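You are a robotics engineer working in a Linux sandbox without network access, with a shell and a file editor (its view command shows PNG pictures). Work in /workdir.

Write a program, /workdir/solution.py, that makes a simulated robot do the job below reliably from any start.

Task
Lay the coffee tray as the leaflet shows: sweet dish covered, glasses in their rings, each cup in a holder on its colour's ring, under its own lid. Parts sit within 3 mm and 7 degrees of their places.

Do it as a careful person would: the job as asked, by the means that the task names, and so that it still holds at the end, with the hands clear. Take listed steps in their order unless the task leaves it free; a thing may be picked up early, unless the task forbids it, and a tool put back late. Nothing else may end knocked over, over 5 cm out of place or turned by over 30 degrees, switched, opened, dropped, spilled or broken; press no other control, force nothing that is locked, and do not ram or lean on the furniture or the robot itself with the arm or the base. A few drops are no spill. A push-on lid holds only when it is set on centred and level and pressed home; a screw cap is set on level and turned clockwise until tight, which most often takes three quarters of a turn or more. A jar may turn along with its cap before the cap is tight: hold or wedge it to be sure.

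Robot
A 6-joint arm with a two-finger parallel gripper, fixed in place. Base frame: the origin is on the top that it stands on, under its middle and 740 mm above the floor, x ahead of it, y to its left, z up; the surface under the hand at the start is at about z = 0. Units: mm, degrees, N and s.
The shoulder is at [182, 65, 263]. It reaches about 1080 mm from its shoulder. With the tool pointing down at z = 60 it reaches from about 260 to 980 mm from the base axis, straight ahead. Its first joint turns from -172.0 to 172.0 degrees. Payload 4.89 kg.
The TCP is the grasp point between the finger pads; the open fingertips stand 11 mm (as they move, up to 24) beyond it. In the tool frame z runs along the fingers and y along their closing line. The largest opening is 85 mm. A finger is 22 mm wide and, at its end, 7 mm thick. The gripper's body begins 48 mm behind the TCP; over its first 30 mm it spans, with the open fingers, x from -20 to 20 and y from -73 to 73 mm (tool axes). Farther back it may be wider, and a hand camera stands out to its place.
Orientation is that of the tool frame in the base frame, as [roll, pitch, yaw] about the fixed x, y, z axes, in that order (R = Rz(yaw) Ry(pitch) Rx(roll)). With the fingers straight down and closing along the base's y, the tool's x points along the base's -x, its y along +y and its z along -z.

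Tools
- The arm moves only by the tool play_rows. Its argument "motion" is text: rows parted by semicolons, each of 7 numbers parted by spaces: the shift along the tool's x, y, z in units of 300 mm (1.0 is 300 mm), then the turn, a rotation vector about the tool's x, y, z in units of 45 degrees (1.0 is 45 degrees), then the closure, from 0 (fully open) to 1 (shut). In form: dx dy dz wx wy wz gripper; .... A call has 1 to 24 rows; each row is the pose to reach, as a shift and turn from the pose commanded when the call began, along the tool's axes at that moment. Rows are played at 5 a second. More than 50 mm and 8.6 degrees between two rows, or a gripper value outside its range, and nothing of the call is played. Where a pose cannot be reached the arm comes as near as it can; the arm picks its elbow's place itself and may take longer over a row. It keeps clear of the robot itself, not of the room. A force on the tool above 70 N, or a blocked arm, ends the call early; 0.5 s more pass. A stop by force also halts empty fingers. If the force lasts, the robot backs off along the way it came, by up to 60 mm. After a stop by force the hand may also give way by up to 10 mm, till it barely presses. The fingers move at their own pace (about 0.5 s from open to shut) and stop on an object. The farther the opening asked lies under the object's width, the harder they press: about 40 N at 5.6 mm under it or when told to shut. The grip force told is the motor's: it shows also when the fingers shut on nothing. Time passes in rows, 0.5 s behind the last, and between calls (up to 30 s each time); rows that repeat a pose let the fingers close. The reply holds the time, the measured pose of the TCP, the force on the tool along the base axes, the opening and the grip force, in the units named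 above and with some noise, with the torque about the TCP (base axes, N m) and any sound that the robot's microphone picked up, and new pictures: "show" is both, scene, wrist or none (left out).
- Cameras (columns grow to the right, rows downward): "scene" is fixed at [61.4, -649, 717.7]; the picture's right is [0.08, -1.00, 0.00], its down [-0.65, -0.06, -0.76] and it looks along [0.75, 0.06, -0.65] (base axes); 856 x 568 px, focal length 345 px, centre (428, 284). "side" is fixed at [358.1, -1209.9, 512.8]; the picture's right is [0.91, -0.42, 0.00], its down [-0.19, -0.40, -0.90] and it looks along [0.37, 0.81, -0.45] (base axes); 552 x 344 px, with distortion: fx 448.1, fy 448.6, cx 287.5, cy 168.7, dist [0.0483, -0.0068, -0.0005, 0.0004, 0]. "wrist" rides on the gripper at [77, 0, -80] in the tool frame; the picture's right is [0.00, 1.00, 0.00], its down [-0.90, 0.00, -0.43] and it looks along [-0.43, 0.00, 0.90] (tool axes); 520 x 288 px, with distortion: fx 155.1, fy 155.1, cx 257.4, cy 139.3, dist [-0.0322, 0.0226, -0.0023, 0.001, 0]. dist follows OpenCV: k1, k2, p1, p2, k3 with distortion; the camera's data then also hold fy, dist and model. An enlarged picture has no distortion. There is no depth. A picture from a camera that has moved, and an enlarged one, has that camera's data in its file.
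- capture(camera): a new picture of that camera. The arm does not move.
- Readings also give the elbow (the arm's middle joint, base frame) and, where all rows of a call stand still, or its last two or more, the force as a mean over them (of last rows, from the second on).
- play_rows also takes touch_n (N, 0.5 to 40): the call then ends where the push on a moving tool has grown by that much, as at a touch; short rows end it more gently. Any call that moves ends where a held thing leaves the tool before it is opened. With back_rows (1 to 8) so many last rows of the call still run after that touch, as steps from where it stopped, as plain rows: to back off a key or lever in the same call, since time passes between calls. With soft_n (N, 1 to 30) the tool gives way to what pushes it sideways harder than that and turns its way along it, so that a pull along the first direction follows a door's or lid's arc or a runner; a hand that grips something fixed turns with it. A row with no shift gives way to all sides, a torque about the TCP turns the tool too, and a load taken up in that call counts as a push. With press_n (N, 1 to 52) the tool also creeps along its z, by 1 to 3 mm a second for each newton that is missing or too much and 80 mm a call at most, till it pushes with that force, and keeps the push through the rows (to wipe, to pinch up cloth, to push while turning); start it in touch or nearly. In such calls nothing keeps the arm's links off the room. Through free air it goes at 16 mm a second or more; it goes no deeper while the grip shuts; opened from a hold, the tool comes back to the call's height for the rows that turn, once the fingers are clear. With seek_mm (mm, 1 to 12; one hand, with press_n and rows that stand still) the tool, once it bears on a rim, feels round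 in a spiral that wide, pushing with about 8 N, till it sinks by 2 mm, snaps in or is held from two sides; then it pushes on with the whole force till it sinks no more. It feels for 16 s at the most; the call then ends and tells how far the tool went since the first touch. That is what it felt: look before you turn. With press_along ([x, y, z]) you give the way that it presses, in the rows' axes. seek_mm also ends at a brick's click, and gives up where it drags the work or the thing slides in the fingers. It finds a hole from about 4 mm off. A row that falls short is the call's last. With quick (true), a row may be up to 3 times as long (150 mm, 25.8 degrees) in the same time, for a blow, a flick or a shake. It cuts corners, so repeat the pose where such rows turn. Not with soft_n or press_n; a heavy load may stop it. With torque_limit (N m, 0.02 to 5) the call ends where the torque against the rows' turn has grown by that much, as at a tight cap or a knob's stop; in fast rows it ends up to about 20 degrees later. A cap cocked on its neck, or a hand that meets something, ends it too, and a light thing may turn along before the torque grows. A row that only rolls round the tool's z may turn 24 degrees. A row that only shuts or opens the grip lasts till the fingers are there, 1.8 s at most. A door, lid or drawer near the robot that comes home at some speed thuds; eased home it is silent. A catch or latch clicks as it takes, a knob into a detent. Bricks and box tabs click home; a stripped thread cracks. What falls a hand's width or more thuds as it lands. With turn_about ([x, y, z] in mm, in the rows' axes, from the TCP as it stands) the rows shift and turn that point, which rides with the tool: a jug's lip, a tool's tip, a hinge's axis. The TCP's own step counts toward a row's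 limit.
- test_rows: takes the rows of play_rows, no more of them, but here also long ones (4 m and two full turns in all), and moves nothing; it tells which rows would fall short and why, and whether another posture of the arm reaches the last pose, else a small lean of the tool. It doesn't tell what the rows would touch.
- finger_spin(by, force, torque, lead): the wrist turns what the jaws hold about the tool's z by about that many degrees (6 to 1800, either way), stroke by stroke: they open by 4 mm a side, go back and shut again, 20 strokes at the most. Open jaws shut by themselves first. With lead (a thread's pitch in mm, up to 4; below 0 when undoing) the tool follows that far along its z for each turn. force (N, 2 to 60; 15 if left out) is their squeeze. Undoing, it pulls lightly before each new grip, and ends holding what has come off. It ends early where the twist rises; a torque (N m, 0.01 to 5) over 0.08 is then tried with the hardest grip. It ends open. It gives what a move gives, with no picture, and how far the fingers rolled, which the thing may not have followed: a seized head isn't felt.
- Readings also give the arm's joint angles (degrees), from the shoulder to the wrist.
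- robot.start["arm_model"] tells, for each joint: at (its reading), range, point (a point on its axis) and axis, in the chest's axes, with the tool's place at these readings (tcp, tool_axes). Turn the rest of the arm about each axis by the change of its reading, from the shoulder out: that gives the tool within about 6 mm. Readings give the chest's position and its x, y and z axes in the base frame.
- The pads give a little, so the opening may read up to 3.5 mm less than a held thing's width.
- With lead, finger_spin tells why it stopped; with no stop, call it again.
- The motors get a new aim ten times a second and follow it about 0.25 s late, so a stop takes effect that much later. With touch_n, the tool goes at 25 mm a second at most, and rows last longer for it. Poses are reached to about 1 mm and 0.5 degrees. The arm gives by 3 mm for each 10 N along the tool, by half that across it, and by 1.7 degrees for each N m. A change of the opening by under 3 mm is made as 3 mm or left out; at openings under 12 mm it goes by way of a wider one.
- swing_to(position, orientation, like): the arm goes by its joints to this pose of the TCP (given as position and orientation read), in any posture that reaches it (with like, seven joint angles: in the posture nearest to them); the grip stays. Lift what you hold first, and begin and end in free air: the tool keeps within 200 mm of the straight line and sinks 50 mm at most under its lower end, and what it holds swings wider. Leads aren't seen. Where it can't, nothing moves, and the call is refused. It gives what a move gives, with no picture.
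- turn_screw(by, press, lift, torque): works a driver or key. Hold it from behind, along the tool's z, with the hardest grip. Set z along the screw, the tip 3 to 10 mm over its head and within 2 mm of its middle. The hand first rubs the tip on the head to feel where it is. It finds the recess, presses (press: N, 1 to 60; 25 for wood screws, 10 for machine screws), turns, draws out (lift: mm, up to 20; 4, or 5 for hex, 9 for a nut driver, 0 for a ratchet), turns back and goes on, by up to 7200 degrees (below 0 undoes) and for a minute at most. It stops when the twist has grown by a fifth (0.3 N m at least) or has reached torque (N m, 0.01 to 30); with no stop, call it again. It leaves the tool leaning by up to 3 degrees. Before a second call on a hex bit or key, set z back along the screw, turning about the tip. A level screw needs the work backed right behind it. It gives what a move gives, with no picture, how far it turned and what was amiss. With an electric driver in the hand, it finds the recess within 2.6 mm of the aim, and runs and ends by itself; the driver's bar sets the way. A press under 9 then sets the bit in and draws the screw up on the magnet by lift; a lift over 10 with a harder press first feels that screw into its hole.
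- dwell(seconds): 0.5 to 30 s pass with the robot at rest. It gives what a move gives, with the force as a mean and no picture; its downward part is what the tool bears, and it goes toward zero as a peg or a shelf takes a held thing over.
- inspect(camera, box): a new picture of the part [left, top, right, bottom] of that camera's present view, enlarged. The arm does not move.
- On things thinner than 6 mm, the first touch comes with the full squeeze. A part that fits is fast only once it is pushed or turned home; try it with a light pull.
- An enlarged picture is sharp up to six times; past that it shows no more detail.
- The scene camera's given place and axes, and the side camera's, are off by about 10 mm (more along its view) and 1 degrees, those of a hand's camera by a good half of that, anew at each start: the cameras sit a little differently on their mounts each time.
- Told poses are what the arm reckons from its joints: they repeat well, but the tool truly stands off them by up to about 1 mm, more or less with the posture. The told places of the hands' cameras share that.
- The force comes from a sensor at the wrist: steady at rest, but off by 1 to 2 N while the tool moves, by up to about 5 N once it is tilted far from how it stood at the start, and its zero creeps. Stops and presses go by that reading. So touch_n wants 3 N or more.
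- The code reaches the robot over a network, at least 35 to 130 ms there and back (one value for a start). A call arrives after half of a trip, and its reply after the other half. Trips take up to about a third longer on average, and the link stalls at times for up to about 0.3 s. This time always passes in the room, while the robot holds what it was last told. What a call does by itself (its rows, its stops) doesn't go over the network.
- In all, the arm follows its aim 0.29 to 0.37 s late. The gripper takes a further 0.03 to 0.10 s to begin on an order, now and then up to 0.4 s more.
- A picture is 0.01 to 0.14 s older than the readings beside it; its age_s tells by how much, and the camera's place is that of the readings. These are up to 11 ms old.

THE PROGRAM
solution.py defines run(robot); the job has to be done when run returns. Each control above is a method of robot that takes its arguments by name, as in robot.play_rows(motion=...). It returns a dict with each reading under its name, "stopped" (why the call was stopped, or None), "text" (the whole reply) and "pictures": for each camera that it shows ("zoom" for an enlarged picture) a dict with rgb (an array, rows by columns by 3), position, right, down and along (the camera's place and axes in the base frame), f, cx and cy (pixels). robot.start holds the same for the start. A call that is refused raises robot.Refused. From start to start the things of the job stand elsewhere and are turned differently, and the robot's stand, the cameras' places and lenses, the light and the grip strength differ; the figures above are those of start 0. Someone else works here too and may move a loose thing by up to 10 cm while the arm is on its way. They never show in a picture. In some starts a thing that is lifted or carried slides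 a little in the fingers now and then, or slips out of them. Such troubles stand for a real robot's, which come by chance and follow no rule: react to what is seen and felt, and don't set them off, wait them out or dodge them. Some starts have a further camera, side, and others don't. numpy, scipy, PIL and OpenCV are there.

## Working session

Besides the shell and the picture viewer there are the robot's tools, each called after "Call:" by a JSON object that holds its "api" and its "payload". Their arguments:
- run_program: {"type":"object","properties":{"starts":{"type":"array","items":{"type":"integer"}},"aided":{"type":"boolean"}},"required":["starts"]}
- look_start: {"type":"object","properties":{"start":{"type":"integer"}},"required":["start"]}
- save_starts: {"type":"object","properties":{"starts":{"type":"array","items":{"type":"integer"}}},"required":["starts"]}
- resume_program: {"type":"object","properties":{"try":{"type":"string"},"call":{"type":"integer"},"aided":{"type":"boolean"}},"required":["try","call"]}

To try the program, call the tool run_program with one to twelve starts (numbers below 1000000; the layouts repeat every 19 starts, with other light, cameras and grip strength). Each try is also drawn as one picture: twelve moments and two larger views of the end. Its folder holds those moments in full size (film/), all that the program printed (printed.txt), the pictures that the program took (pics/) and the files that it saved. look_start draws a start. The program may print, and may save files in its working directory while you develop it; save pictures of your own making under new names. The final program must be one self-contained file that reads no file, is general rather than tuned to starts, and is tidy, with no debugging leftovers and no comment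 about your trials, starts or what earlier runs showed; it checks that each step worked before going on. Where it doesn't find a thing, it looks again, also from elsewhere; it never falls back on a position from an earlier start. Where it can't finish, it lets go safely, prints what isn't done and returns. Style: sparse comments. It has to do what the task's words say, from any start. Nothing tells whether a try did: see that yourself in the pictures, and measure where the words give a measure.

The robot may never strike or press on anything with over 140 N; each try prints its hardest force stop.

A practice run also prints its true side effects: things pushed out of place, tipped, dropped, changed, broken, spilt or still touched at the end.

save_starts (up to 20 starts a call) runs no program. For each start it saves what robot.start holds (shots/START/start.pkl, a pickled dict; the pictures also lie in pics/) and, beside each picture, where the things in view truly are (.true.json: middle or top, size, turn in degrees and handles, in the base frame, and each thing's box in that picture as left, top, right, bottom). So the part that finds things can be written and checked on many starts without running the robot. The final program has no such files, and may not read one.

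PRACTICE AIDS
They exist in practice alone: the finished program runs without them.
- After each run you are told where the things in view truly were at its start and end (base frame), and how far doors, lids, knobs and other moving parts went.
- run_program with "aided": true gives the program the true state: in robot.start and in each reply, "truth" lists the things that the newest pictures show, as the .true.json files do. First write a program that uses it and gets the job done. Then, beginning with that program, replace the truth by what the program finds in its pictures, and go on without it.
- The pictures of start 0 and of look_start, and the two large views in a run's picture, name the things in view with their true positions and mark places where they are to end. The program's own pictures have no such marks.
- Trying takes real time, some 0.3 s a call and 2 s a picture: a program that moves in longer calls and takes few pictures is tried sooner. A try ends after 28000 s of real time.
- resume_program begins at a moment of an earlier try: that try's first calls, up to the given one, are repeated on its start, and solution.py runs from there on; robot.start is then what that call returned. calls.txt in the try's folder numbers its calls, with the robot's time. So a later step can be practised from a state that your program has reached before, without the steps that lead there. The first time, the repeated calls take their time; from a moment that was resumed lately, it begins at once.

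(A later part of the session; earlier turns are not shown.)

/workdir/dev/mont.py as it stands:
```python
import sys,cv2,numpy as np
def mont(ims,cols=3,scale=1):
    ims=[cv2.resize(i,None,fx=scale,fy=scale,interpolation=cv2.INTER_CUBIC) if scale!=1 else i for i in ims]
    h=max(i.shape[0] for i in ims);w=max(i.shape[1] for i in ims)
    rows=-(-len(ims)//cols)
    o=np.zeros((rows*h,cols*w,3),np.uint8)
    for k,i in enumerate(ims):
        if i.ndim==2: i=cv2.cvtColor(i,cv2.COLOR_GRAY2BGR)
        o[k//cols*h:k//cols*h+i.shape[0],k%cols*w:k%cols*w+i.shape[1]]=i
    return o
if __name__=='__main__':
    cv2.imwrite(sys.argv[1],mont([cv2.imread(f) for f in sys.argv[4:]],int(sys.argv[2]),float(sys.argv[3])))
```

View /tmp/m.png

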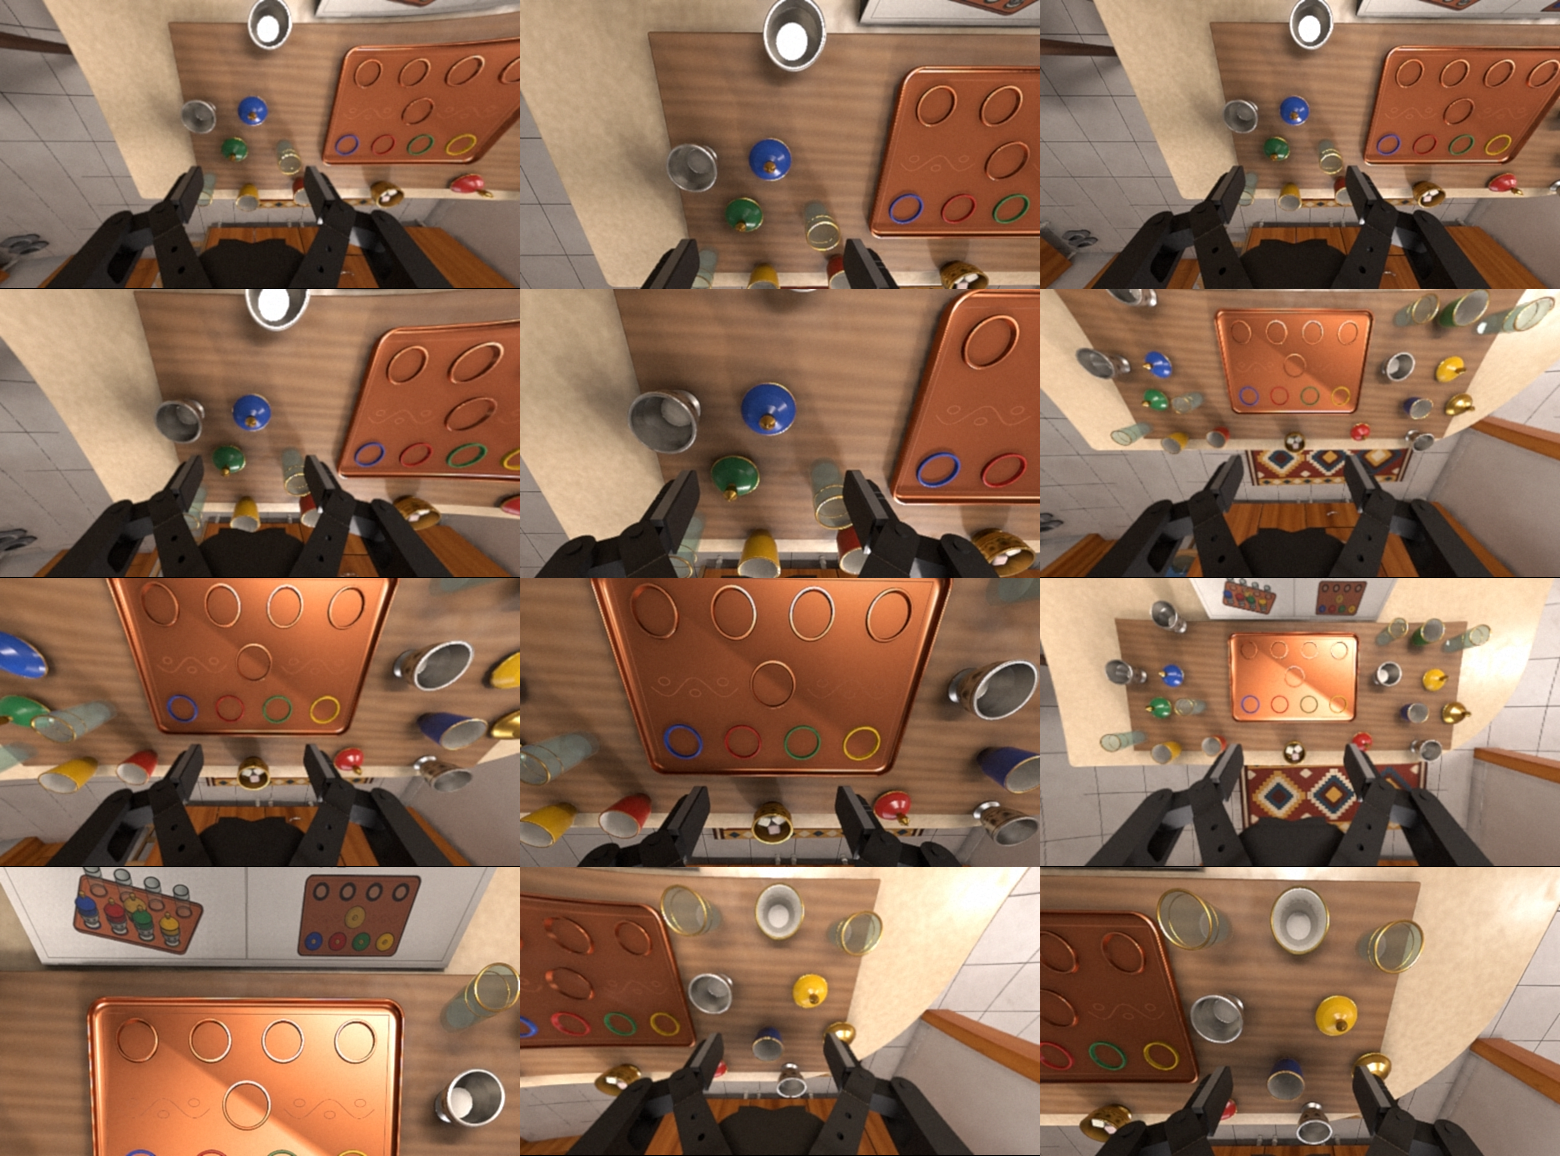

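```bash
cd /workdir; cat > dev/kin.py <<'E'
import numpy as np
from scipy.spatial.transform import Rotation as Rot
Z=np.array([0,0,1.])
SHOULDER=np.array([60.,0,263]); UPPER,FORE,OFFSET,WRIST,HAND=425.,392.,134.,100.,242.
def unit(v): return v/np.maximum(np.linalg.norm(v,axis=-1,keepdims=True),1e-9)
def dot(a,b): return (a*b).sum(-1)
def ik(p,R):
    p=np.atleast_2d(p);R=R.reshape(-1,3,3)
    z=R[:,:,2]; w=p-HAND*z-SHOULDER
    r=np.hypot(w[:,0],w[:,1])
    q1=np.arctan2(w[:,1],w[:,0])-np.arcsin(np.minimum(OFFSET/r,1))
    e=np.stack([np.cos(q1),np.sin(q1),0*q1],1); l=np.cross(Z,e)
    n=unit(np.cross(z,l))
    q5=np.arccos(np.clip(dot(z,l),-1,1))
    w1=w-WRIST*n-OFFSET*l
    a,b=dot(w1,e),w1[:,2]
    c=(a*a+b*b-UPPER**2-FORE**2)/(2*UPPER*FORE)
    q3=np.arccos(np.clip(c,-1,1))
    q2=np.arctan2(a,b)-np.arctan2(FORE*np.sin(q3),UPPER+FORE*np.cos(q3))
    q4=q2+q3-np.arctan2(-n[:,2],dot(n,e))
    q6=np.arctan2(dot(n,R[:,:,1]),-dot(n,R[:,:,0]))
    return np.degrees(np.stack([q1,q2,q3,q4,q5,q6],1))
if __name__=='__main__':
    import pickle
    L=[pickle.load(open(f'shots/{s}/start.pkl','rb')) for s in range(0,19,3)]+[r for r in pickle.load(open('runs/003_start12/out.pkl','rb')) if 'position' in r]
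    for d in L:
        R=Rot.from_euler('xyz',d['orientation'],degrees=True).as_matrix()
        print(ik(np.array(d['position']),R).round(1),d['joint angles'], d['chest position'])
        if 'wrist' in d['pictures']:
            c=d['pictures']['wrist']; print('   ',(R.T@(c['position']-d['position'])).round(2),(R.T@c['along']).round(4),(R.T@c['right']).round(4),c['f'],c['cx'],c['cy'],c['dist'])
E
python3 dev/kin.py; python3 - <<'E'
import pickle,numpy as np
o=pickle.load(open('/workdir/runs/003_start12/out.pkl','rb'))
print(o[0].keys())
import json
def ray(j,x,y,z):
    c=json.load(open('/workdir/runs/003_start12/pics/'+j+'.json'))
    d=np.array(c['along'])+np.array(c['right'])*(x-c['cx'])/c['f']+np.array(c['down'])*(y-c['cy'])/c['f']
    p=np.array(c['position']);return (p+d*(z-p[2])/d[2]).round()
print('dish',ray('013_zoom',253,247,40),'dishlid',ray('015_wrist',417,135,20))
a=ray('001_zoom',288,538,0);b=ray('001_zoom',636,350,0);print(a,b,np.linalg.norm(a-b))
for z in (240,260,280,300,320): 
    a=ray('001_zoom',197,217,z);b=ray('001_zoom',632,37,z);print(a,b,np.linalg.norm(a-b))
E
```

```text
[[-61.9 -11.  114.6 103.5  90.  -61.9]] [-61.9, -11.1, 0.0, 114.7, 103.6, 89.9, -61.9] [0.1, -0.0, 262.9]
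    [ 76.2    0.24 -80.  ] [-4.304e-01 -5.000e-04  9.027e-01] [2.e-04 1.e+00 6.e-04] 155.1 257.4 139.3 [-0.0322  0.0226 -0.0023  0.001   0.    ]
[[-55.5   4.1 102.7 106.8  89.9 -55.6]] [-55.5, 4.1, 0.0, 102.7, 106.8, 89.9, -55.6] [-0.0, -0.2, 262.9]
    [ 76.46  -0.47 -80.03] [-0.4315  0.0014  0.9022] [ 8.0e-04  1.0e+00 -1.1e-03] 155.1 257.4 139.3 [-0.0322  0.0226 -0.0023  0.001   0.    ]
[[-33.3   4.7 100.2 104.9  90.  -33.3]] [-33.3, 4.7, 0.0, 100.2, 104.9, 90.0, -33.3] [-0.1, 0.1, 263.1]
    [ 76.5  -0.9 -80. ] [-4.295e-01 -4.000e-04  9.031e-01] [-1.4e-03  1.0e+00 -2.0e-04] 155.1 257.4 139.3 [-0.0322  0.0226 -0.0023  0.001   0.    ]
[[ -7.5  -3.3 116.  112.8  90.   -7.4]] [-7.4, -3.3, 0.0, 115.9, 112.7, 90.0, -7.4] [0.1, 0.2, 263.0]
    [ 76.66  -0.33 -80.13] [-4.293e-01 -1.000e-04  9.031e-01] [-9.e-04  1.e+00 -3.e-04] 155.1 257.4 139.3 [-0.0322  0.0226 -0.0023  0.001   0.    ]
[[-94.5  -7.7 111.7 103.9  90.  -94.5]] [-94.5, -7.7, 0.0, 111.7, 104.0, 90.0, -94.4] [0.1, -0.1, 263.0]
    [ 7.53e+01  3.00e-02 -7.47e+01] [-4.312e-01 -1.000e-04  9.023e-01] [-3.e-04  1.e+00 -1.e-04] 155.1 257.4 139.3 [-0.0322  0.0226 -0.0023  0.001   0.    ]
[[-23.5  -3.7 119.6 115.8  90.  -23.5]] [-23.5, -3.7, 0.0, 119.6, 115.8, 90.0, -23.5] [-0.1, -0.1, 263.1]
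    [ 77.14   1.1  -79.97] [-4.301e-01  2.000e-04  9.028e-01] [-4.e-04  1.e+00 -4.e-04] 155.1 257.4 139.3 [-0.0322  0.0226 -0.0023  0.001   0.    ]
[[-28.2  -7.3 111.8 104.6  90.1 -28.3]] [-28.2, -7.3, 0.0, 111.8, 104.5, 90.0, -28.3] [-0.2, -0.1, 263.1]
    [ 77.5   0.8 -80.2] [-0.4305  0.0012  0.9026] [ 3.0e-04  1.0e+00 -1.3e-03] 155.1 257.4 139.3 [-0.0322  0.0226 -0.0023  0.001   0.    ]
[[-67.8  21.9 101.4 123.   90.  -22.7]] [-67.8, 21.8, 0.0, 101.4, 123.1, 90.0, -22.6] [0.1, -0.1, 263.0]
    [ 74.86  -0.92 -74.84] [-0.431   0.      0.9024] [-2.e-04  1.e+00 -2.e-04] 155.1 257.4 139.3 [-0.0322  0.0226 -0.0023  0.001   0.    ]
[[-67.6  27.9 105.1 133.   90.1 -22.9]] [-67.6, 27.9, 0.0, 105.1, 133.0, 90.1, -23.0] [0.1, -0.1, 263.0]
    [ 74.74  -0.66 -75.1 ] [-0.4311  0.0011  0.9023] [ 1.500e-03  9.999e-01 -3.000e-04] 155.1 257.4 139.3 [-0.0322  0.0226 -0.0023  0.001   0.    ]
[[-39.5  25.4  80.  105.2  89.8   5.7]] [-39.5, 25.4, 0.0, 79.9, 105.1, 89.8, 5.6] [0.1, -0.1, 263.0]
    [ 74.79  -0.85 -75.14] [-4.297e-01  8.000e-04  9.030e-01] [ 7.e-04  1.e+00 -4.e-04] 155.1 257.4 139.3 [-0.0322  0.0226 -0.0023  0.001   0.    ]
[[-39.2  34.   90.8 124.7  90.1   5.5]] [-39.2, 34.0, 0.0, 90.8, 124.8, 90.1, 5.5] [0.1, -0.1, 263.0]
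    [ 75.1   -0.87 -75.  ] [-0.4306  0.001   0.9025] [ 1.e-03  1.e+00 -6.e-04] 155.1 257.4 139.3 [-0.0322  0.0226 -0.0023  0.001   0.    ]
[[-40.4  45.4  44.7  70.2  88.2   4.4]] [-40.4, 45.4, 0.0, 44.6, 70.2, 88.2, 4.4] [0.1, -0.1, 263.0]
    [ 74.66  -0.95 -74.97] [-4.298e-01  9.000e-04  9.029e-01] [ 1.2e-03  1.0e+00 -4.0e-04] 155.1 257.4 139.3 [-0.0322  0.0226 -0.0023  0.001   0.    ]
[[-14.8  40.1  56.6  96.3  90.2  30. ]] [-14.8, 40.0, 0.0, 56.7, 96.3, 90.3, 30.0] [0.1, -0.1, 263.0]
    [ 74.93  -0.83 -75.03] [-0.4309  0.0011  0.9025] [ 7.000e-04  9.999e-01 -9.000e-04] 155.1 257.4 139.3 [-0.0322  0.0226 -0.0023  0.001   0.    ]
[[-15.   46.1  68.8 115.   89.8  29.8]] [-15.0, 46.1, 0.0, 68.7, 115.0, 89.9, 29.8] [0.1, -0.1, 263.0]
    [ 74.74  -0.54 -74.9 ] [-4.311e-01  6.000e-04  9.023e-01] [ 6.e-04  1.e+00 -2.e-04] 155.1 257.4 139.3 [-0.0322  0.0226 -0.0023  0.001   0.    ]
dict_keys(['stopped', 'text', '2.70 times; it has an f, cx and cy of its own', 'truth', 'pictures'])
dish [ 734. -401.   40.] dishlid [953. -62.  20.]
[ 366. -305.    0.] [678.  -3.   0.] 434.22114181601063
[ 250. -164.  240.] [585. 166. 240.] 470.2393007820593
[ 256. -184.  260.] [577. 132. 260.] 450.4408951238775
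[ 262. -204.  280.] [569.  98. 280.] 430.64254318401936
[ 268. -224.  300.] [561.  64. 300.] 410.8442527284518
[ 275. -245.  320.] [553.  30. 320.] 391.03580398730753
```

```bash
cd /workdir; cat > dev/ex.py <<'E'
import numpy as np, pickle, os, time
from scipy.spatial.transform import Rotation as Rot
def pose(r):
    return np.array(r['position'],float), Rot.from_euler('xyz', r['orientation'], degrees=True).as_matrix()
def down(yaw, tilt=0):
    return Rot.from_euler('z',yaw,degrees=True).as_matrix()@Rot.from_euler('y',-tilt,degrees=True).as_matrix()@np.diag([-1.,1,-1])
class A:
    def __init__(s,robot):
        s.r=robot; s.last=robot.start; s.g=0; s.p,s.R=pose(s.last); s.out=[]
    def go(s,p,R=None,hold=1,**k):
        p=np.array(p,float); R=s.R if R is None else R
        p0,R0=s.p,s.R
        d=R0.T@(p-p0); w=Rot.from_matrix(R0.T@R).as_rotvec(degrees=True)
        n=int(max(1,np.ceil(max(np.linalg.norm(d)/45,np.linalg.norm(w)/8))))
        if n>22:
            s.go(p0+R0@d/2,R0@Rot.from_rotvec(w/2,degrees=True).as_matrix()); return s.go(p,R,**k)
        rows=';'.join(' '.join('%.6f'%v for v in [*(d*min(i,n)/n/300),*(w*min(i,n)/n/45),s.g]) for i in range(1,n+1+hold))
        t=time.time()
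        r=s.last=s.r.play_rows(motion=rows,**k)
        pm,Rm=pose(r); s.p,s.R=p,R
        print('go',np.round(p,1),'err',(pm-p).round(1),Rot.from_matrix(Rm@R.T).as_rotvec(degrees=True).round(1),r['stopped'],r['wrist_force'],r['grip_width'],r['grip_force'],'t',r['time'],'real %.1f'%(time.time()-t))
        if r['stopped']: s.p,s.R=pm,Rm; print(r['text'])
        return r
    def pic(s,tag,box=(0,0,520,288),cam='wrist'):
        t=time.time()
        z=s.r.inspect(camera=cam,box=[int(b) for b in box])['pictures']['zoom']
        s.out.append(dict(tag=tag,pic=z,pose=pose(s.last),w=s.last['grip_width'])); print('pic',tag,'%.1f'%(time.time()-t))
        return z
    def aim(s,tag,P,half):
        w=s.r.start['pictures']['wrist']; p0,R0=pose(s.r.start); p,R=pose(s.last)
        T=R@R0.T; c=p+T@(w['position']-p0); d=np.array(P)-c
        z=d@(T@w['along']); x=w['cx']+w['f']*(d@(T@w['right']))/z; y=w['cy']+w['f']*(d@(T@w['down']))/z
        h=max(24,half*w['f']/z)
        return s.pic(tag,(max(0,x-h),max(0,y-h),min(520,x+h),min(288,y+h)))
E
cat > solution.py <<'E'
import sys; sys.path.insert(0,'/workdir/dev')
from ex import *
def run(robot):
    a=A(robot)
    T=robot.start['truth']
    c=np.array([619,-279.]); u=np.array([.7071,.7071]); v=np.array([-.7071,.7071])
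    P=lambda U,V,z:np.array([*(c+U*u+V*v),z])
    a.go([160,-432,400],down(0))
    a.go(P(-300,0,400),down(-45))
    a.go(P(0,-50,400),down(-45))
    for U,V,z,yaw,tilt in [(0,-50,300,-45,0),(0,-80,150,-45,0),(0,-80,90,-45,0),(0,-90,150,-45,-20),(60,0,150,45,0),(60,0,130,45,-20),(0,50,170,100,0),(0,-50,170,0,0),(-60,0,150,-135,0),(-60,0,130,-135,-25),(0,-50,130,-90,0)]:
        a.go(P(U,V,z),down(yaw,tilt)); 
        a.aim('cal',P(0,0,14),140)
        a.pic('calfull')
    a.go(P(0,-50,170),down(-45))
    for k in range(4):
        pm,Rm=pose(a.last); a.go(a.p+(P(0,-50,170)-pm))
    a.go(P(0,-50,170),down(-45))
    objs={'holder':(768,-120,35),'glass':(496,-498,45),'cup':(595,-532,36),'lid':(399,-489,34),'dish':(734,-401,30),'dlid':(945,-62,30)}
    for n,p in objs.items():
        p=np.array(p,float)
        for yaw,off,z,tilt in [(-45,76,110,0),(-45,0,110,0),(-45,-30,100,0)] if n!='dlid' else [(-45,0,110,0),(-45,-30,100,0)]:
            d=np.array([np.cos(np.radians(yaw)),np.sin(np.radians(yaw)),0])
            q=p+d*off; q[2]=z
            a.go([*q[:2],130],down(yaw,tilt),hold=0); a.go(q); a.aim(n,p,42)
        a.go([*a.p[:2],170])
    a.go(P(0,-50,170),down(-45))
    a.go(P(0,-50,170),down(-120))
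    a.go(P(80,-80,130),down(-135,-60))
    a.go(P(80,-80,60),down(-135,-75))
    for n in ['holder','dlid']: a.aim(n,objs[n],42)
    a.aim('lid',(872,-29,34),42); a.aim('cup',(883,-132,36),42);a.aim('lid',(861,-269,34),42)
    a.go(P(80,-80,170),down(-135,-60))
    a.go(P(0,-50,170),down(-45))
    a.go(P(0,-20,170),down(100))
    a.go(P(0,-40,150),down(120,-50))
    a.go(P(0,-60,80),down(120,-55))
    a.aim('dish',objs['dish'],42)
    a.go(P(0,-20,200),down(100))
    for n,p in objs.items():
        w=robot.start['pictures']['side']; d=np.array(p)-w['position']; z=d@w['along']; x=w['cx']+w['f']*(d@w['right'])/z; y=w['cy']+w['f']*(d@w['down'])/z
        if 30<x<520 and 30<y<314: a.pic('side'+n,(x-28,y-28,x+28,y+28),'side')
    pickle.dump(dict(out=a.out,start=robot.start),open('out.pkl','wb'))
E
```

```text
(no output)
```

Call:
{"api": "run_program", "payload": {"starts": [12], "aided": true}}

```text
start 12: the program ran to its end; ended at 122 s after 121 calls; force stops 0; side effects: none; picture: runs/004_start12/film.png
truly, at the start (base frame, mm): coffee tray middle [619.0, -279.0, 19.0], turned 45.0 degrees; cup holder middle [329.0, -387.0, 35.0], turned 21.0 degrees; blue porcelain cup middle [883.0, -132.0, 36.0], turned -63.0 degrees; blue cup lid middle [399.0, -489.0, 34.0], turned 45.0 degrees; small water glass middle [496.0, -498.0, 45.0], turned 176.0 degrees; cup holder middle [979.0, -169.0, 35.0], turned -144.0 degrees; red porcelain cup middle [595.0, -532.0, 36.0], turned -166.0 degrees; red cup lid middle [861.0, -269.0, 34.0], turned -42.0 degrees; small water glass middle [438.0, -669.0, 45.0], turned 154.0 degrees; cup holder middle [338.0, -550.0, 35.0], turned 45.0 degrees; green porcelain cup middle [765.0, 7.0, 36.0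], turned 53.0 degrees; green cup lid middle [429.0, -573.0, 34.0], turned -163.0 degrees; small water glass middle [704.0, -57.0, 45.0], turned 45.0 degrees; cup holder middle [768.0, -120.0, 35.0], turned 45.0 degrees; yellow porcelain cup middle [523.0, -629.0, 36.0], turned -75.0 degrees; yellow cup lid middle [872.0, -29.0, 34.0], turned -44.0 degrees
truly, at the end (base frame, mm): coffee tray middle [619.0, -279.0, 19.0], turned 45.0 degrees; cup holder middle [329.0, -387.0, 35.0], turned 21.0 degrees; blue porcelain cup middle [883.0, -132.0, 36.0], turned -63.0 degrees; blue cup lid middle [399.0, -489.0, 34.0], turned 45.0 degrees; small water glass middle [496.0, -498.0, 45.0], turned 176.0 degrees; cup holder middle [979.0, -169.0, 35.0], turned -144.0 degrees; red porcelain cup middle [595.0, -532.0, 36.0], turned -166.0 degrees; red cup lid middle [861.0, -269.0, 34.0], turned -42.0 degrees; small water glass middle [438.0, -669.0, 45.0], turned 154.0 degrees; cup holder middle [338.0, -550.0, 35.0], turned 45.0 degrees; green porcelain cup middle [765.0, 7.0, 36.0], turned 53.0 degrees; green cup lid middle [429.0, -573.0, 34.0], turned -163.0 degrees; small water glass middle [704.0, -57.0, 45.0], turned 45.0 degrees; cup holder middle [768.0, -120.0, 35.0], turned 45.0 degrees; yellow porcelain cup middle [523.0, -629.0, 36.0], turned -75.0 degrees; yellow cup lid middle [872.0, -29.0, 34.0], turned -44.0 degrees
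.7
go [945. -62. 130.] err [0.  0.  0.6] [-0.1 -0.1 -0.3] None [-0.3, -0.2, 0.7] 85.3 0.0 t 90.5 real 1.2
go [945. -62. 110.] err [ 0.2 -0.4  0.3] [-0.  -0.1 -0.3] None [-0.2, 0.3, 0.5] 85.3 0.0 t 91.6 real 0.5
pic dlid 0.4
go [923.8 -40.8 130. ] err [ 0.4 -0.9  0.1] [-0.  -0.1 -0.3] None [0.1, 0.2, 0.6] 85.3 0.0 t 92.7 real 0.6
go [923.8 -40.8 100. ] err [ 0.3 -0.9  0.3] [-0.  -0.1 -0.3] None [0.2, -0.2, 0.7] 85.3 0.1 t 93.7 real 0.8
pic dlid 0.3
go [923.8 -40.8 170. ] err [ 0.4 -0.9  0.2] [-0.  -0.1 -0.3] None [0.2, -0.1, 0.2] 85.3 0.0 t 95.0 real 0.6
go [ 654.4 -314.4  170. ] err [ 0.1 -0.1  0.3] [ 0.1 -0.2 -0.3] None [0.2, 0.5, 0.1] 85.3 0.0 t 97.7 real 1.2
go [ 654.4 -314.4  170. ] err [ 0.1 -0.   0. ] [-0.2  0.1 -0.1] None [0.2, 0.1, 0.2] 85.3 0.2 t 100.5 real 1.6
go [ 732.1 -279.   130. ] err [ 0.6 -0.7  0.6] [-0.1 -0.1  0. ] None [-2.4, -0.1, 1.1] 85.3 0.0 t 103.0 real 1.2
go [ 732.1 -279.    60. ] err [0.2 0.2 0.4] [-0.  -0.  -0.3] None [-2.6, -0.2, 1.6] 85.3 0.1 t 105.1 real 1.2
pic holder 0.4
pic dlid 0.3
pic lid 0.3
pic cup 0.3
pic lid 0.3
go [ 732.1 -279.   170. ] err [-0.1 -0.7  0.3] [-0.1 -0.1  0. ] None [-2.3, 0.0, 1.0] 85.3 0.1 t 107.7 real 1.2
go [ 654.4 -314.4  170. ] err [ 0.2 -0.3  0.1] [-0.  -0.1 -0.1] None [0.4, 0.2, 0.1] 85.3 0.0 t 111.4 real 1.9
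go [ 633.1 -293.1  170. ] err [-0.1 -1.1 -0.2] [ 0.1  0.1 -0.1] None [0.6, -0.1, 0.7] 85.3 0.2 t 116.1 real 2.5
go [ 647.3 -307.3  150. ] err [ 0.3 -0.8  0.2] [-0.1  0.1 -0.2] None [0.1, 1.4, -0.8] 85.3 0.0 t 118.4 real 1.1
go [ 661.4 -321.4   80. ] err [-11.4  11.3  59.8] [ 3.6  1.9 -0.2] stopped in row 2: the arm was blocked; the commanded pose is now the measured one [-0.1, 1.0, -0.6] 85.3 0.1 t 119.4 real 0.7
time: 119.4
position: [650.0, -310.1, 139.8]
orientation: [-179.8, -50.9, -60.4]
wrist_force: [-0.1, 1.0, -0.6]
ft_torque: [-0.15, -0.02, -0.09]
grip_width: 85.3
grip_force: 0.1
joint angles: [-31.5, 41.5, 0.0, 115.9, 204.6, 111.8, -160.8]
elbow: [303.8, -141.0, 581.2]
joints allow a turn about the tool's z of: [330.0, -10.0]
the forearm leant on something, up to 32 N
chest position: [0.1, -0.1, 263.0]
chest axes: [[1.0, 0.0, 0.0], [0.0, 1.0, 0.0], [0.0, 0.0, 1.0]]
stops so far: 1
stopped in row 2: the arm was blocked; the commanded pose is now the measured one
pic dish 0.3
go [ 633.1 -293.1  200. ] err [-0.1 -0.4  0. ] [0.  0.3 0. ] None [0.2, 0.2, 0.0] 85.3 0.1 t 121.7 real 1.1
pic sideholder 0.5
pic sideglass 0.4
pic sidecup 0.3
pic sidelid 0.4
pic sidedish 0.4
pic sidedlid 0.4
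```

```bash
cd /workdir; head -45 runs/004_start12/printed.txt | grep go | cut -c1-100; cat > /tmp/a.py <<'E'
import sys; sys.path.insert(0,'dev')
import pickle,cv2
from mont import mont
o=pickle.load(open('runs/004_start12/out.pkl','rb'))['out']
print([(i,x['tag']) for i,x in enumerate(o)])
L=[x['pic']['rgb'][:,90:430,::-1] for x in o if not x['tag'].startswith('cal') and not x['tag'].startswith('side')]
L+=[x['pic']['rgb'][28:317,106:446,::-1] for x in o if x['tag'].startswith('side')]
cv2.imwrite('/tmp/m.png',mont(L,6))
E
python3 /tmp/a.py
```

```text
go [ 160. -432.  400.] err [ 0.2  0.4 -0.4] [0.1 0.  0. ] None [0.2, 0.0, 0.1] 85.3 0.0 t 1.3 real 0
go [ 406.9 -491.1  400. ] err [ 0.5  0.3 -0.5] [-0.1 -0.1  0.1] None [0.2, 0.0, 0.1] 85.3 0.1 t 3.5 
go [ 654.4 -314.4  400. ] err [ 0.1 -0.  -0.1] [-0.2 -0.1  0.1] None [0.3, -0.3, 0.4] 85.3 0.2 t 5.9
go [ 654.4 -314.4  300. ] err [ 0.1 -0.  -0.4] [-0.2 -0.1  0.1] None [0.3, 0.0, 0.9] 85.3 0.0 t 7.3 
go [ 675.6 -335.6  150. ] err [ 0.  -0.3 -0.1] [-0.2 -0.1  0.1] None [0.1, 0.4, 0.9] 85.3 0.0 t 9.1 
go [ 675.6 -335.6   90. ] err [ 0.  -0.3 -0.1] [-0.2 -0.1  0.1] None [0.1, -0.1, 0.6] 85.3 0.1 t 10.
go [ 682.6 -342.6  150. ] err [ 0.1 -0.3  0.3] [ 0.1 -0.2  0.1] None [0.2, -0.1, 0.2] 85.3 0.1 t 12.
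go [ 661.4 -236.6  150. ] err [ 0.1 -0.8  0. ] [ 0.   0.1 -0. ] None [0.2, -0.4, 0.0] 85.3 0.2 t 15.
go [ 661.4 -236.6  130. ] err [ 0.3 -0.3  0.1] [-0.1 -0.2 -0. ] None [0.9, 0.2, 0.0] 85.3 0.1 t 17.1
go [ 583.6 -243.6  170. ] err [ 0.3 -0.6  0.1] [ 0. -0.  0.] None [0.4, 0.2, 0.3] 85.3 0.0 t 19.7 re
go [ 654.4 -314.4  170. ] err [ 0.  -0.5 -0.1] [ 0.1 -0.  -0.2] None [-0.2, 0.2, 0.0] 85.3 0.1 t 23.
go [ 576.6 -321.4  150. ] err [ 0.6 -0.5  0.2] [-0.1 -0.1 -0. ] None [0.5, -0.2, 0.6] 85.3 0.1 t 27.
go [ 576.6 -321.4  130. ] err [-0.3 -0.9  0.1] [-0.2  0.1 -0. ] None [-0.4, 0.2, 1.0] 85.3 0.1 t 29.
go [ 654.4 -314.4  130. ] err [ 0.3 -0.2  0. ] [ 0.   0.1 -0.1] None [0.1, -0.1, 0.5] 85.3 0.0 t 31.
go [ 654.4 -314.4  170. ] err [ 0.2 -0.7  0.1] [-0.  -0.1 -0.3] None [0.2, 0.1, 0.0] 85.3 0.0 t 34.0
go [ 654.1 -313.6  169.9] err [ 0.3 -0.1  0.1] [-0.  -0.1 -0.3] None [0.2, -0.1, 0.2] 85.3 0.2 t 35.
go [ 654.1 -314.3  169.9] err [ 0.7 -0.4  0.1] [-0.  -0.1 -0.3] None [0.1, -0.2, 0.3] 85.3 0.0 t 36.
go [ 653.6 -313.9  169.9] err [-0.2 -0.3  0.2] [-0.  -0.1 -0.3] None [0.0, -0.1, 0.5] 85.3 0.1 t 37.
go [ 654.6 -314.1  169.8] err [-0.1 -0.9  0.2] [-0.  -0.1 -0.3] None [0.1, -0.1, 0.3] 85.3 0.0 t 38.
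go [ 654.4 -314.4  170. ] err [ 0.2 -0.6  0. ] [-0.  -0.1 -0.3] None [0.2, 0.1, 0.3] 85.3 0.1 t 39.3
go [ 821.7 -173.7  130. ] err [ 0.3 -0.9  1.3] [-0.  -0.1 -0.3] None [-0.3, 0.1, -0.1] 85.3 0.0 t 41
go [ 821.7 -173.7  110. ] err [ 0.4 -1.  -0.1] [-0.  -0.1 -0.3] None [0.2, 0.1, 0.9] 85.3 0.0 t 43.8
[(0, 'cal'), (1, 'calfull'), (2, 'cal'), (3, 'calfull'), (4, 'cal'), (5, 'calfull'), (6, 'cal'), (7, 'calfull'), (8, 'cal'), (9, 'calfull'), (10, 'cal'), (11, 'calfull'), (12, 'cal'), (13, 'calfull'), (14, 'cal'), (15, 'calfull'), (16, 'cal'), (17, 'calfull'), (18, 'cal'), (19, 'calfull'), (20, 'cal'), (21, 'calfull'), (22, 'holder'), (23, 'holder'), (24, 'holder'), (25, 'glass'), (26, 'glass'), (27, 'glass'), (28, 'cup'), (29, 'cup'), (30, 'cup'), (31, 'lid'), (32, 'lid'), (33, 'lid'), (34, 'dish'), (35, 'dish'), (36, 'dish'), (37, 'dlid'), (38, 'dlid'), (39, 'holder'), (40, 'dlid'), (41, 'lid'), (42, 'cup'), (43, 'lid'), (44, 'dish'), (45, 'sideholder'), (46, 'sideglass'), (47, 'sidecup'), (48, 'sidelid'), (49, 'sidedish'), (50, 'sidedlid')]
```

View /tmp/m.png

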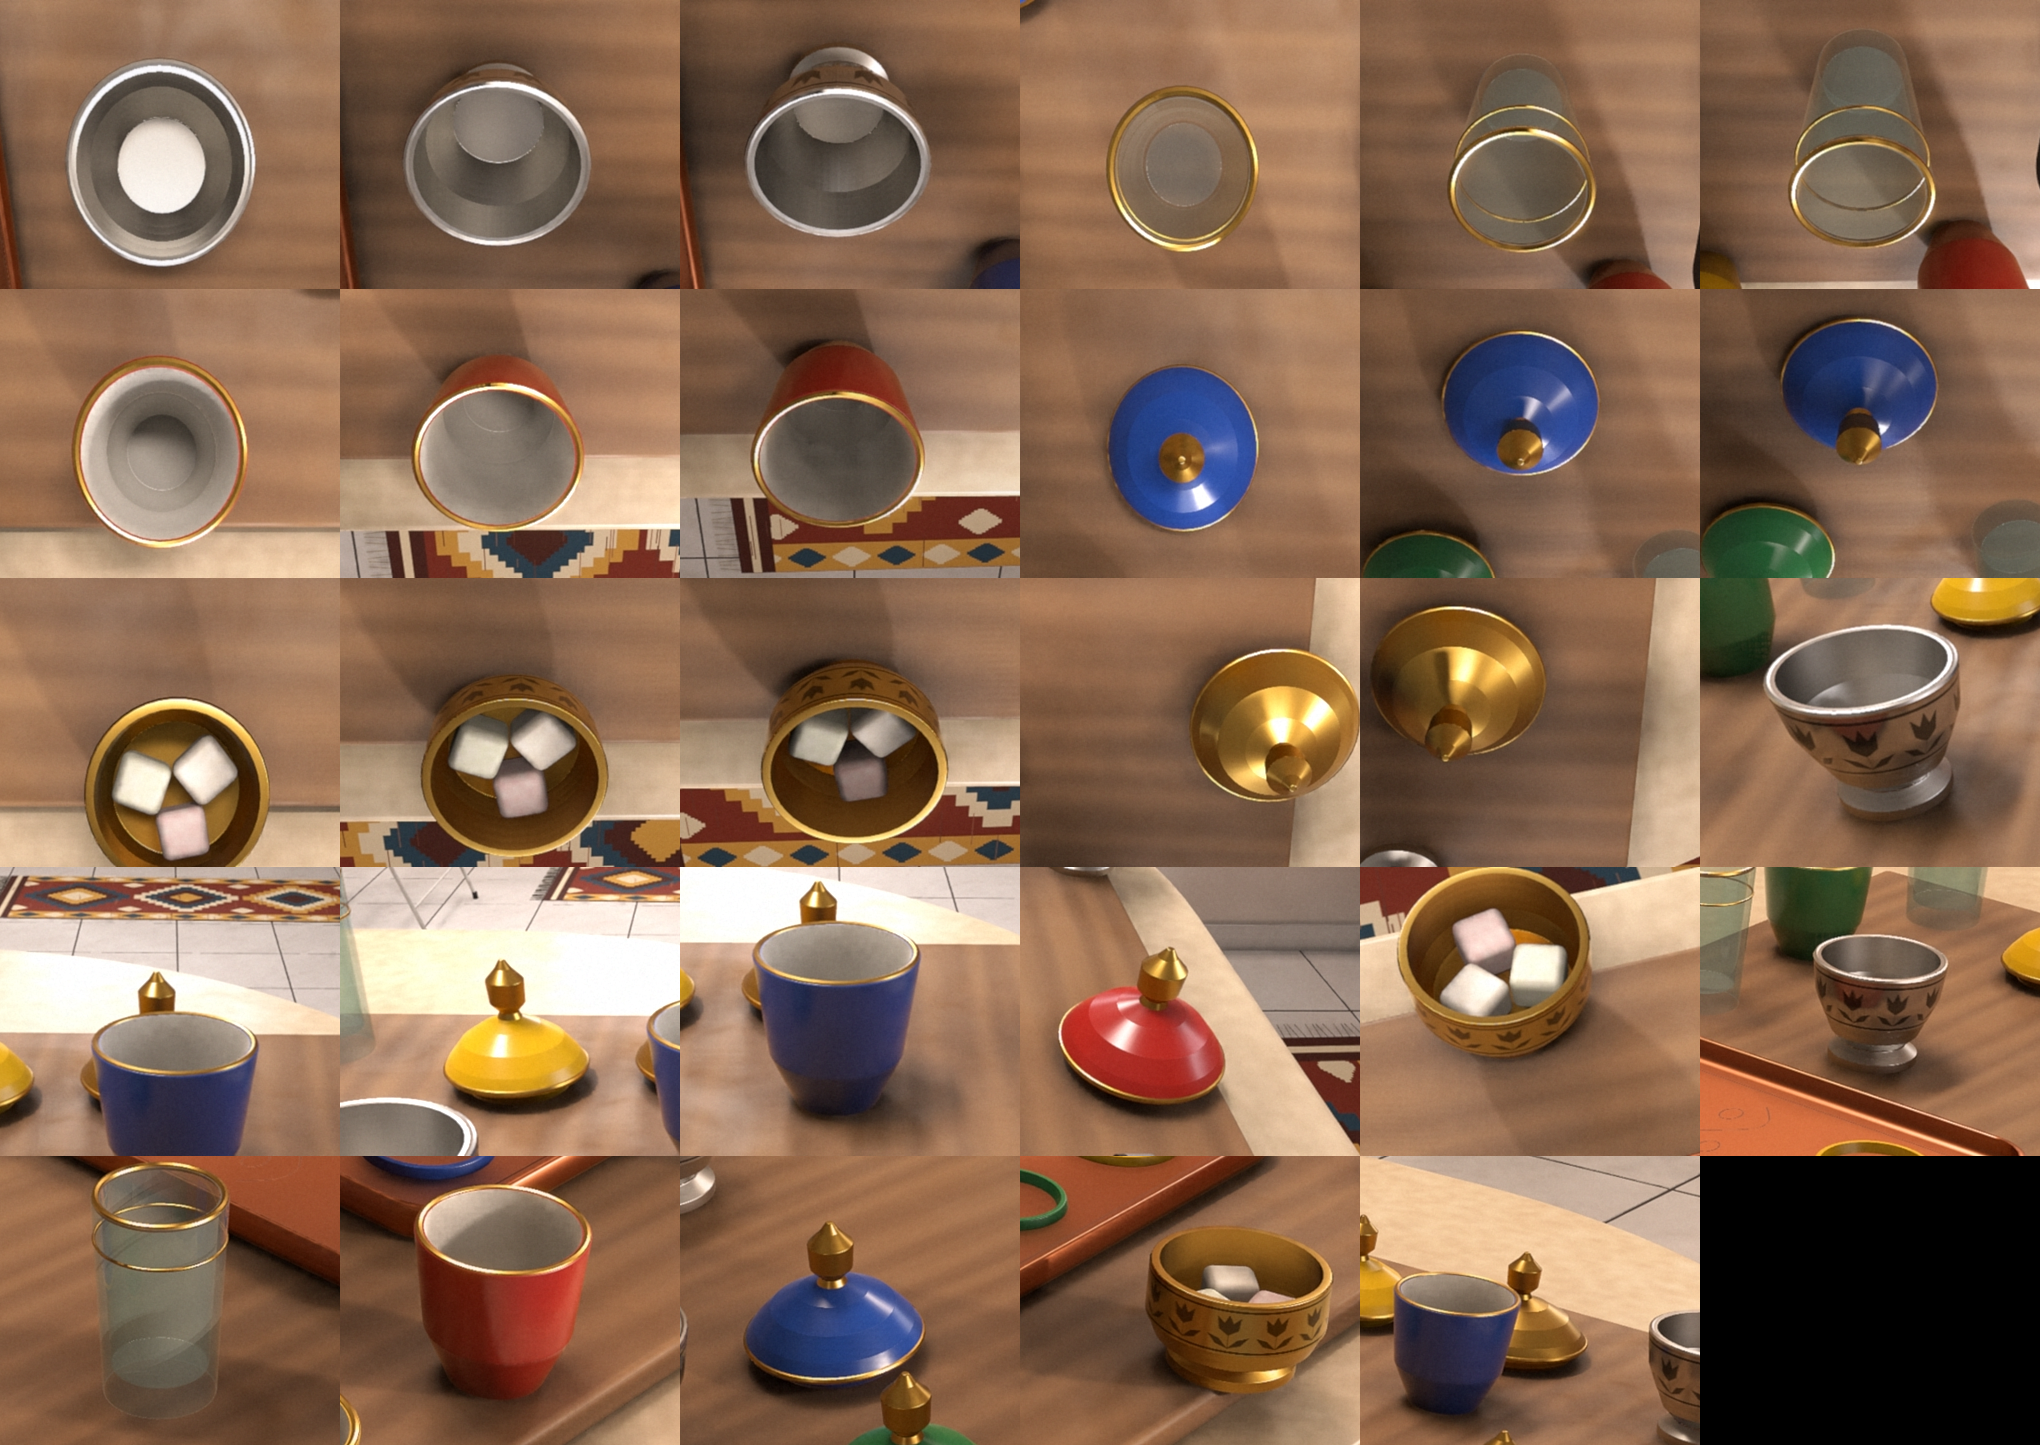

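```bash
cd /workdir; cat > dev/cam.py <<'E'
import numpy as np, cv2
from scipy.spatial.transform import Rotation as Rot
class View:
    def __init__(s,pic,mount=np.zeros(7)):
        s.rgb=pic['rgb']; s.told=np.array(pic['position'],float); s.axes=np.array([pic['right'],pic['down'],pic['along']],float)
        s.f0,s.cx,s.cy=pic['f'],pic['cx'],pic['cy']; s.img=s.rgb.astype(np.float32); s.set(mount)
    def set(s,m):
        s.c=s.told+m[:3]@s.axes; s.R=Rot.from_rotvec(m[3:6],degrees=True).as_matrix()@s.axes; s.f=s.f0*(1+m[6]/100); return s
    def px(s,P):
        d=(P-s.c)@s.R.T
        return d[...,:2]/np.maximum(d[...,2:],1)*s.f+[s.cx-.5,s.cy-.5]
    def at(s,x,img=None):
        x=np.asarray(x,np.float32); sh=x.shape[:-1]; x=x.reshape(-1,sh[-1],2)
        o=cv2.remap(s.img if img is None else img,x,None,cv2.INTER_LINEAR)
        return o.reshape(*sh,-1)
    def ray(s,x,z):
        d=np.array([(x[0]-s.cx+.5)/s.f,(x[1]-s.cy+.5)/s.f,1])@s.R
        return s.c+d*(z-s.c[2])/d[2]
E
cat > /tmp/a.py <<'E'
import sys; sys.path.insert(0,'dev')
import pickle,cv2
from mont import mont
from cam import *
o=pickle.load(open('runs/004_start12/out.pkl','rb'))['out']
c=np.array([619,-279.,0]); u=np.array([.7071,.7071,0]); v=np.array([-.7071,.7071,0])
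U,V=np.meshgrid(np.arange(-170,170,.5),np.arange(120,-120,-.5))
P=c+U[...,None]*u+V[...,None]*v+[0,0,16]
L=[]
for i in (0,4,6,8,12,18):
    w=View(o[i]['pic']); im=w.at(w.px(P)).astype(np.uint8)[...,::-1].copy()
    for a in range(-150,151,50):
        for b in range(-100,101,50): cv2.drawMarker(im,(int((a+170)*2),int((120-b)*2)),(255,255,255),cv2.MARKER_CROSS,7)
    L.append(im)
cv2.imwrite('/tmp/m.png',mont(L,3))
E
python3 /tmp/a.py
```

```text
(no output)
```

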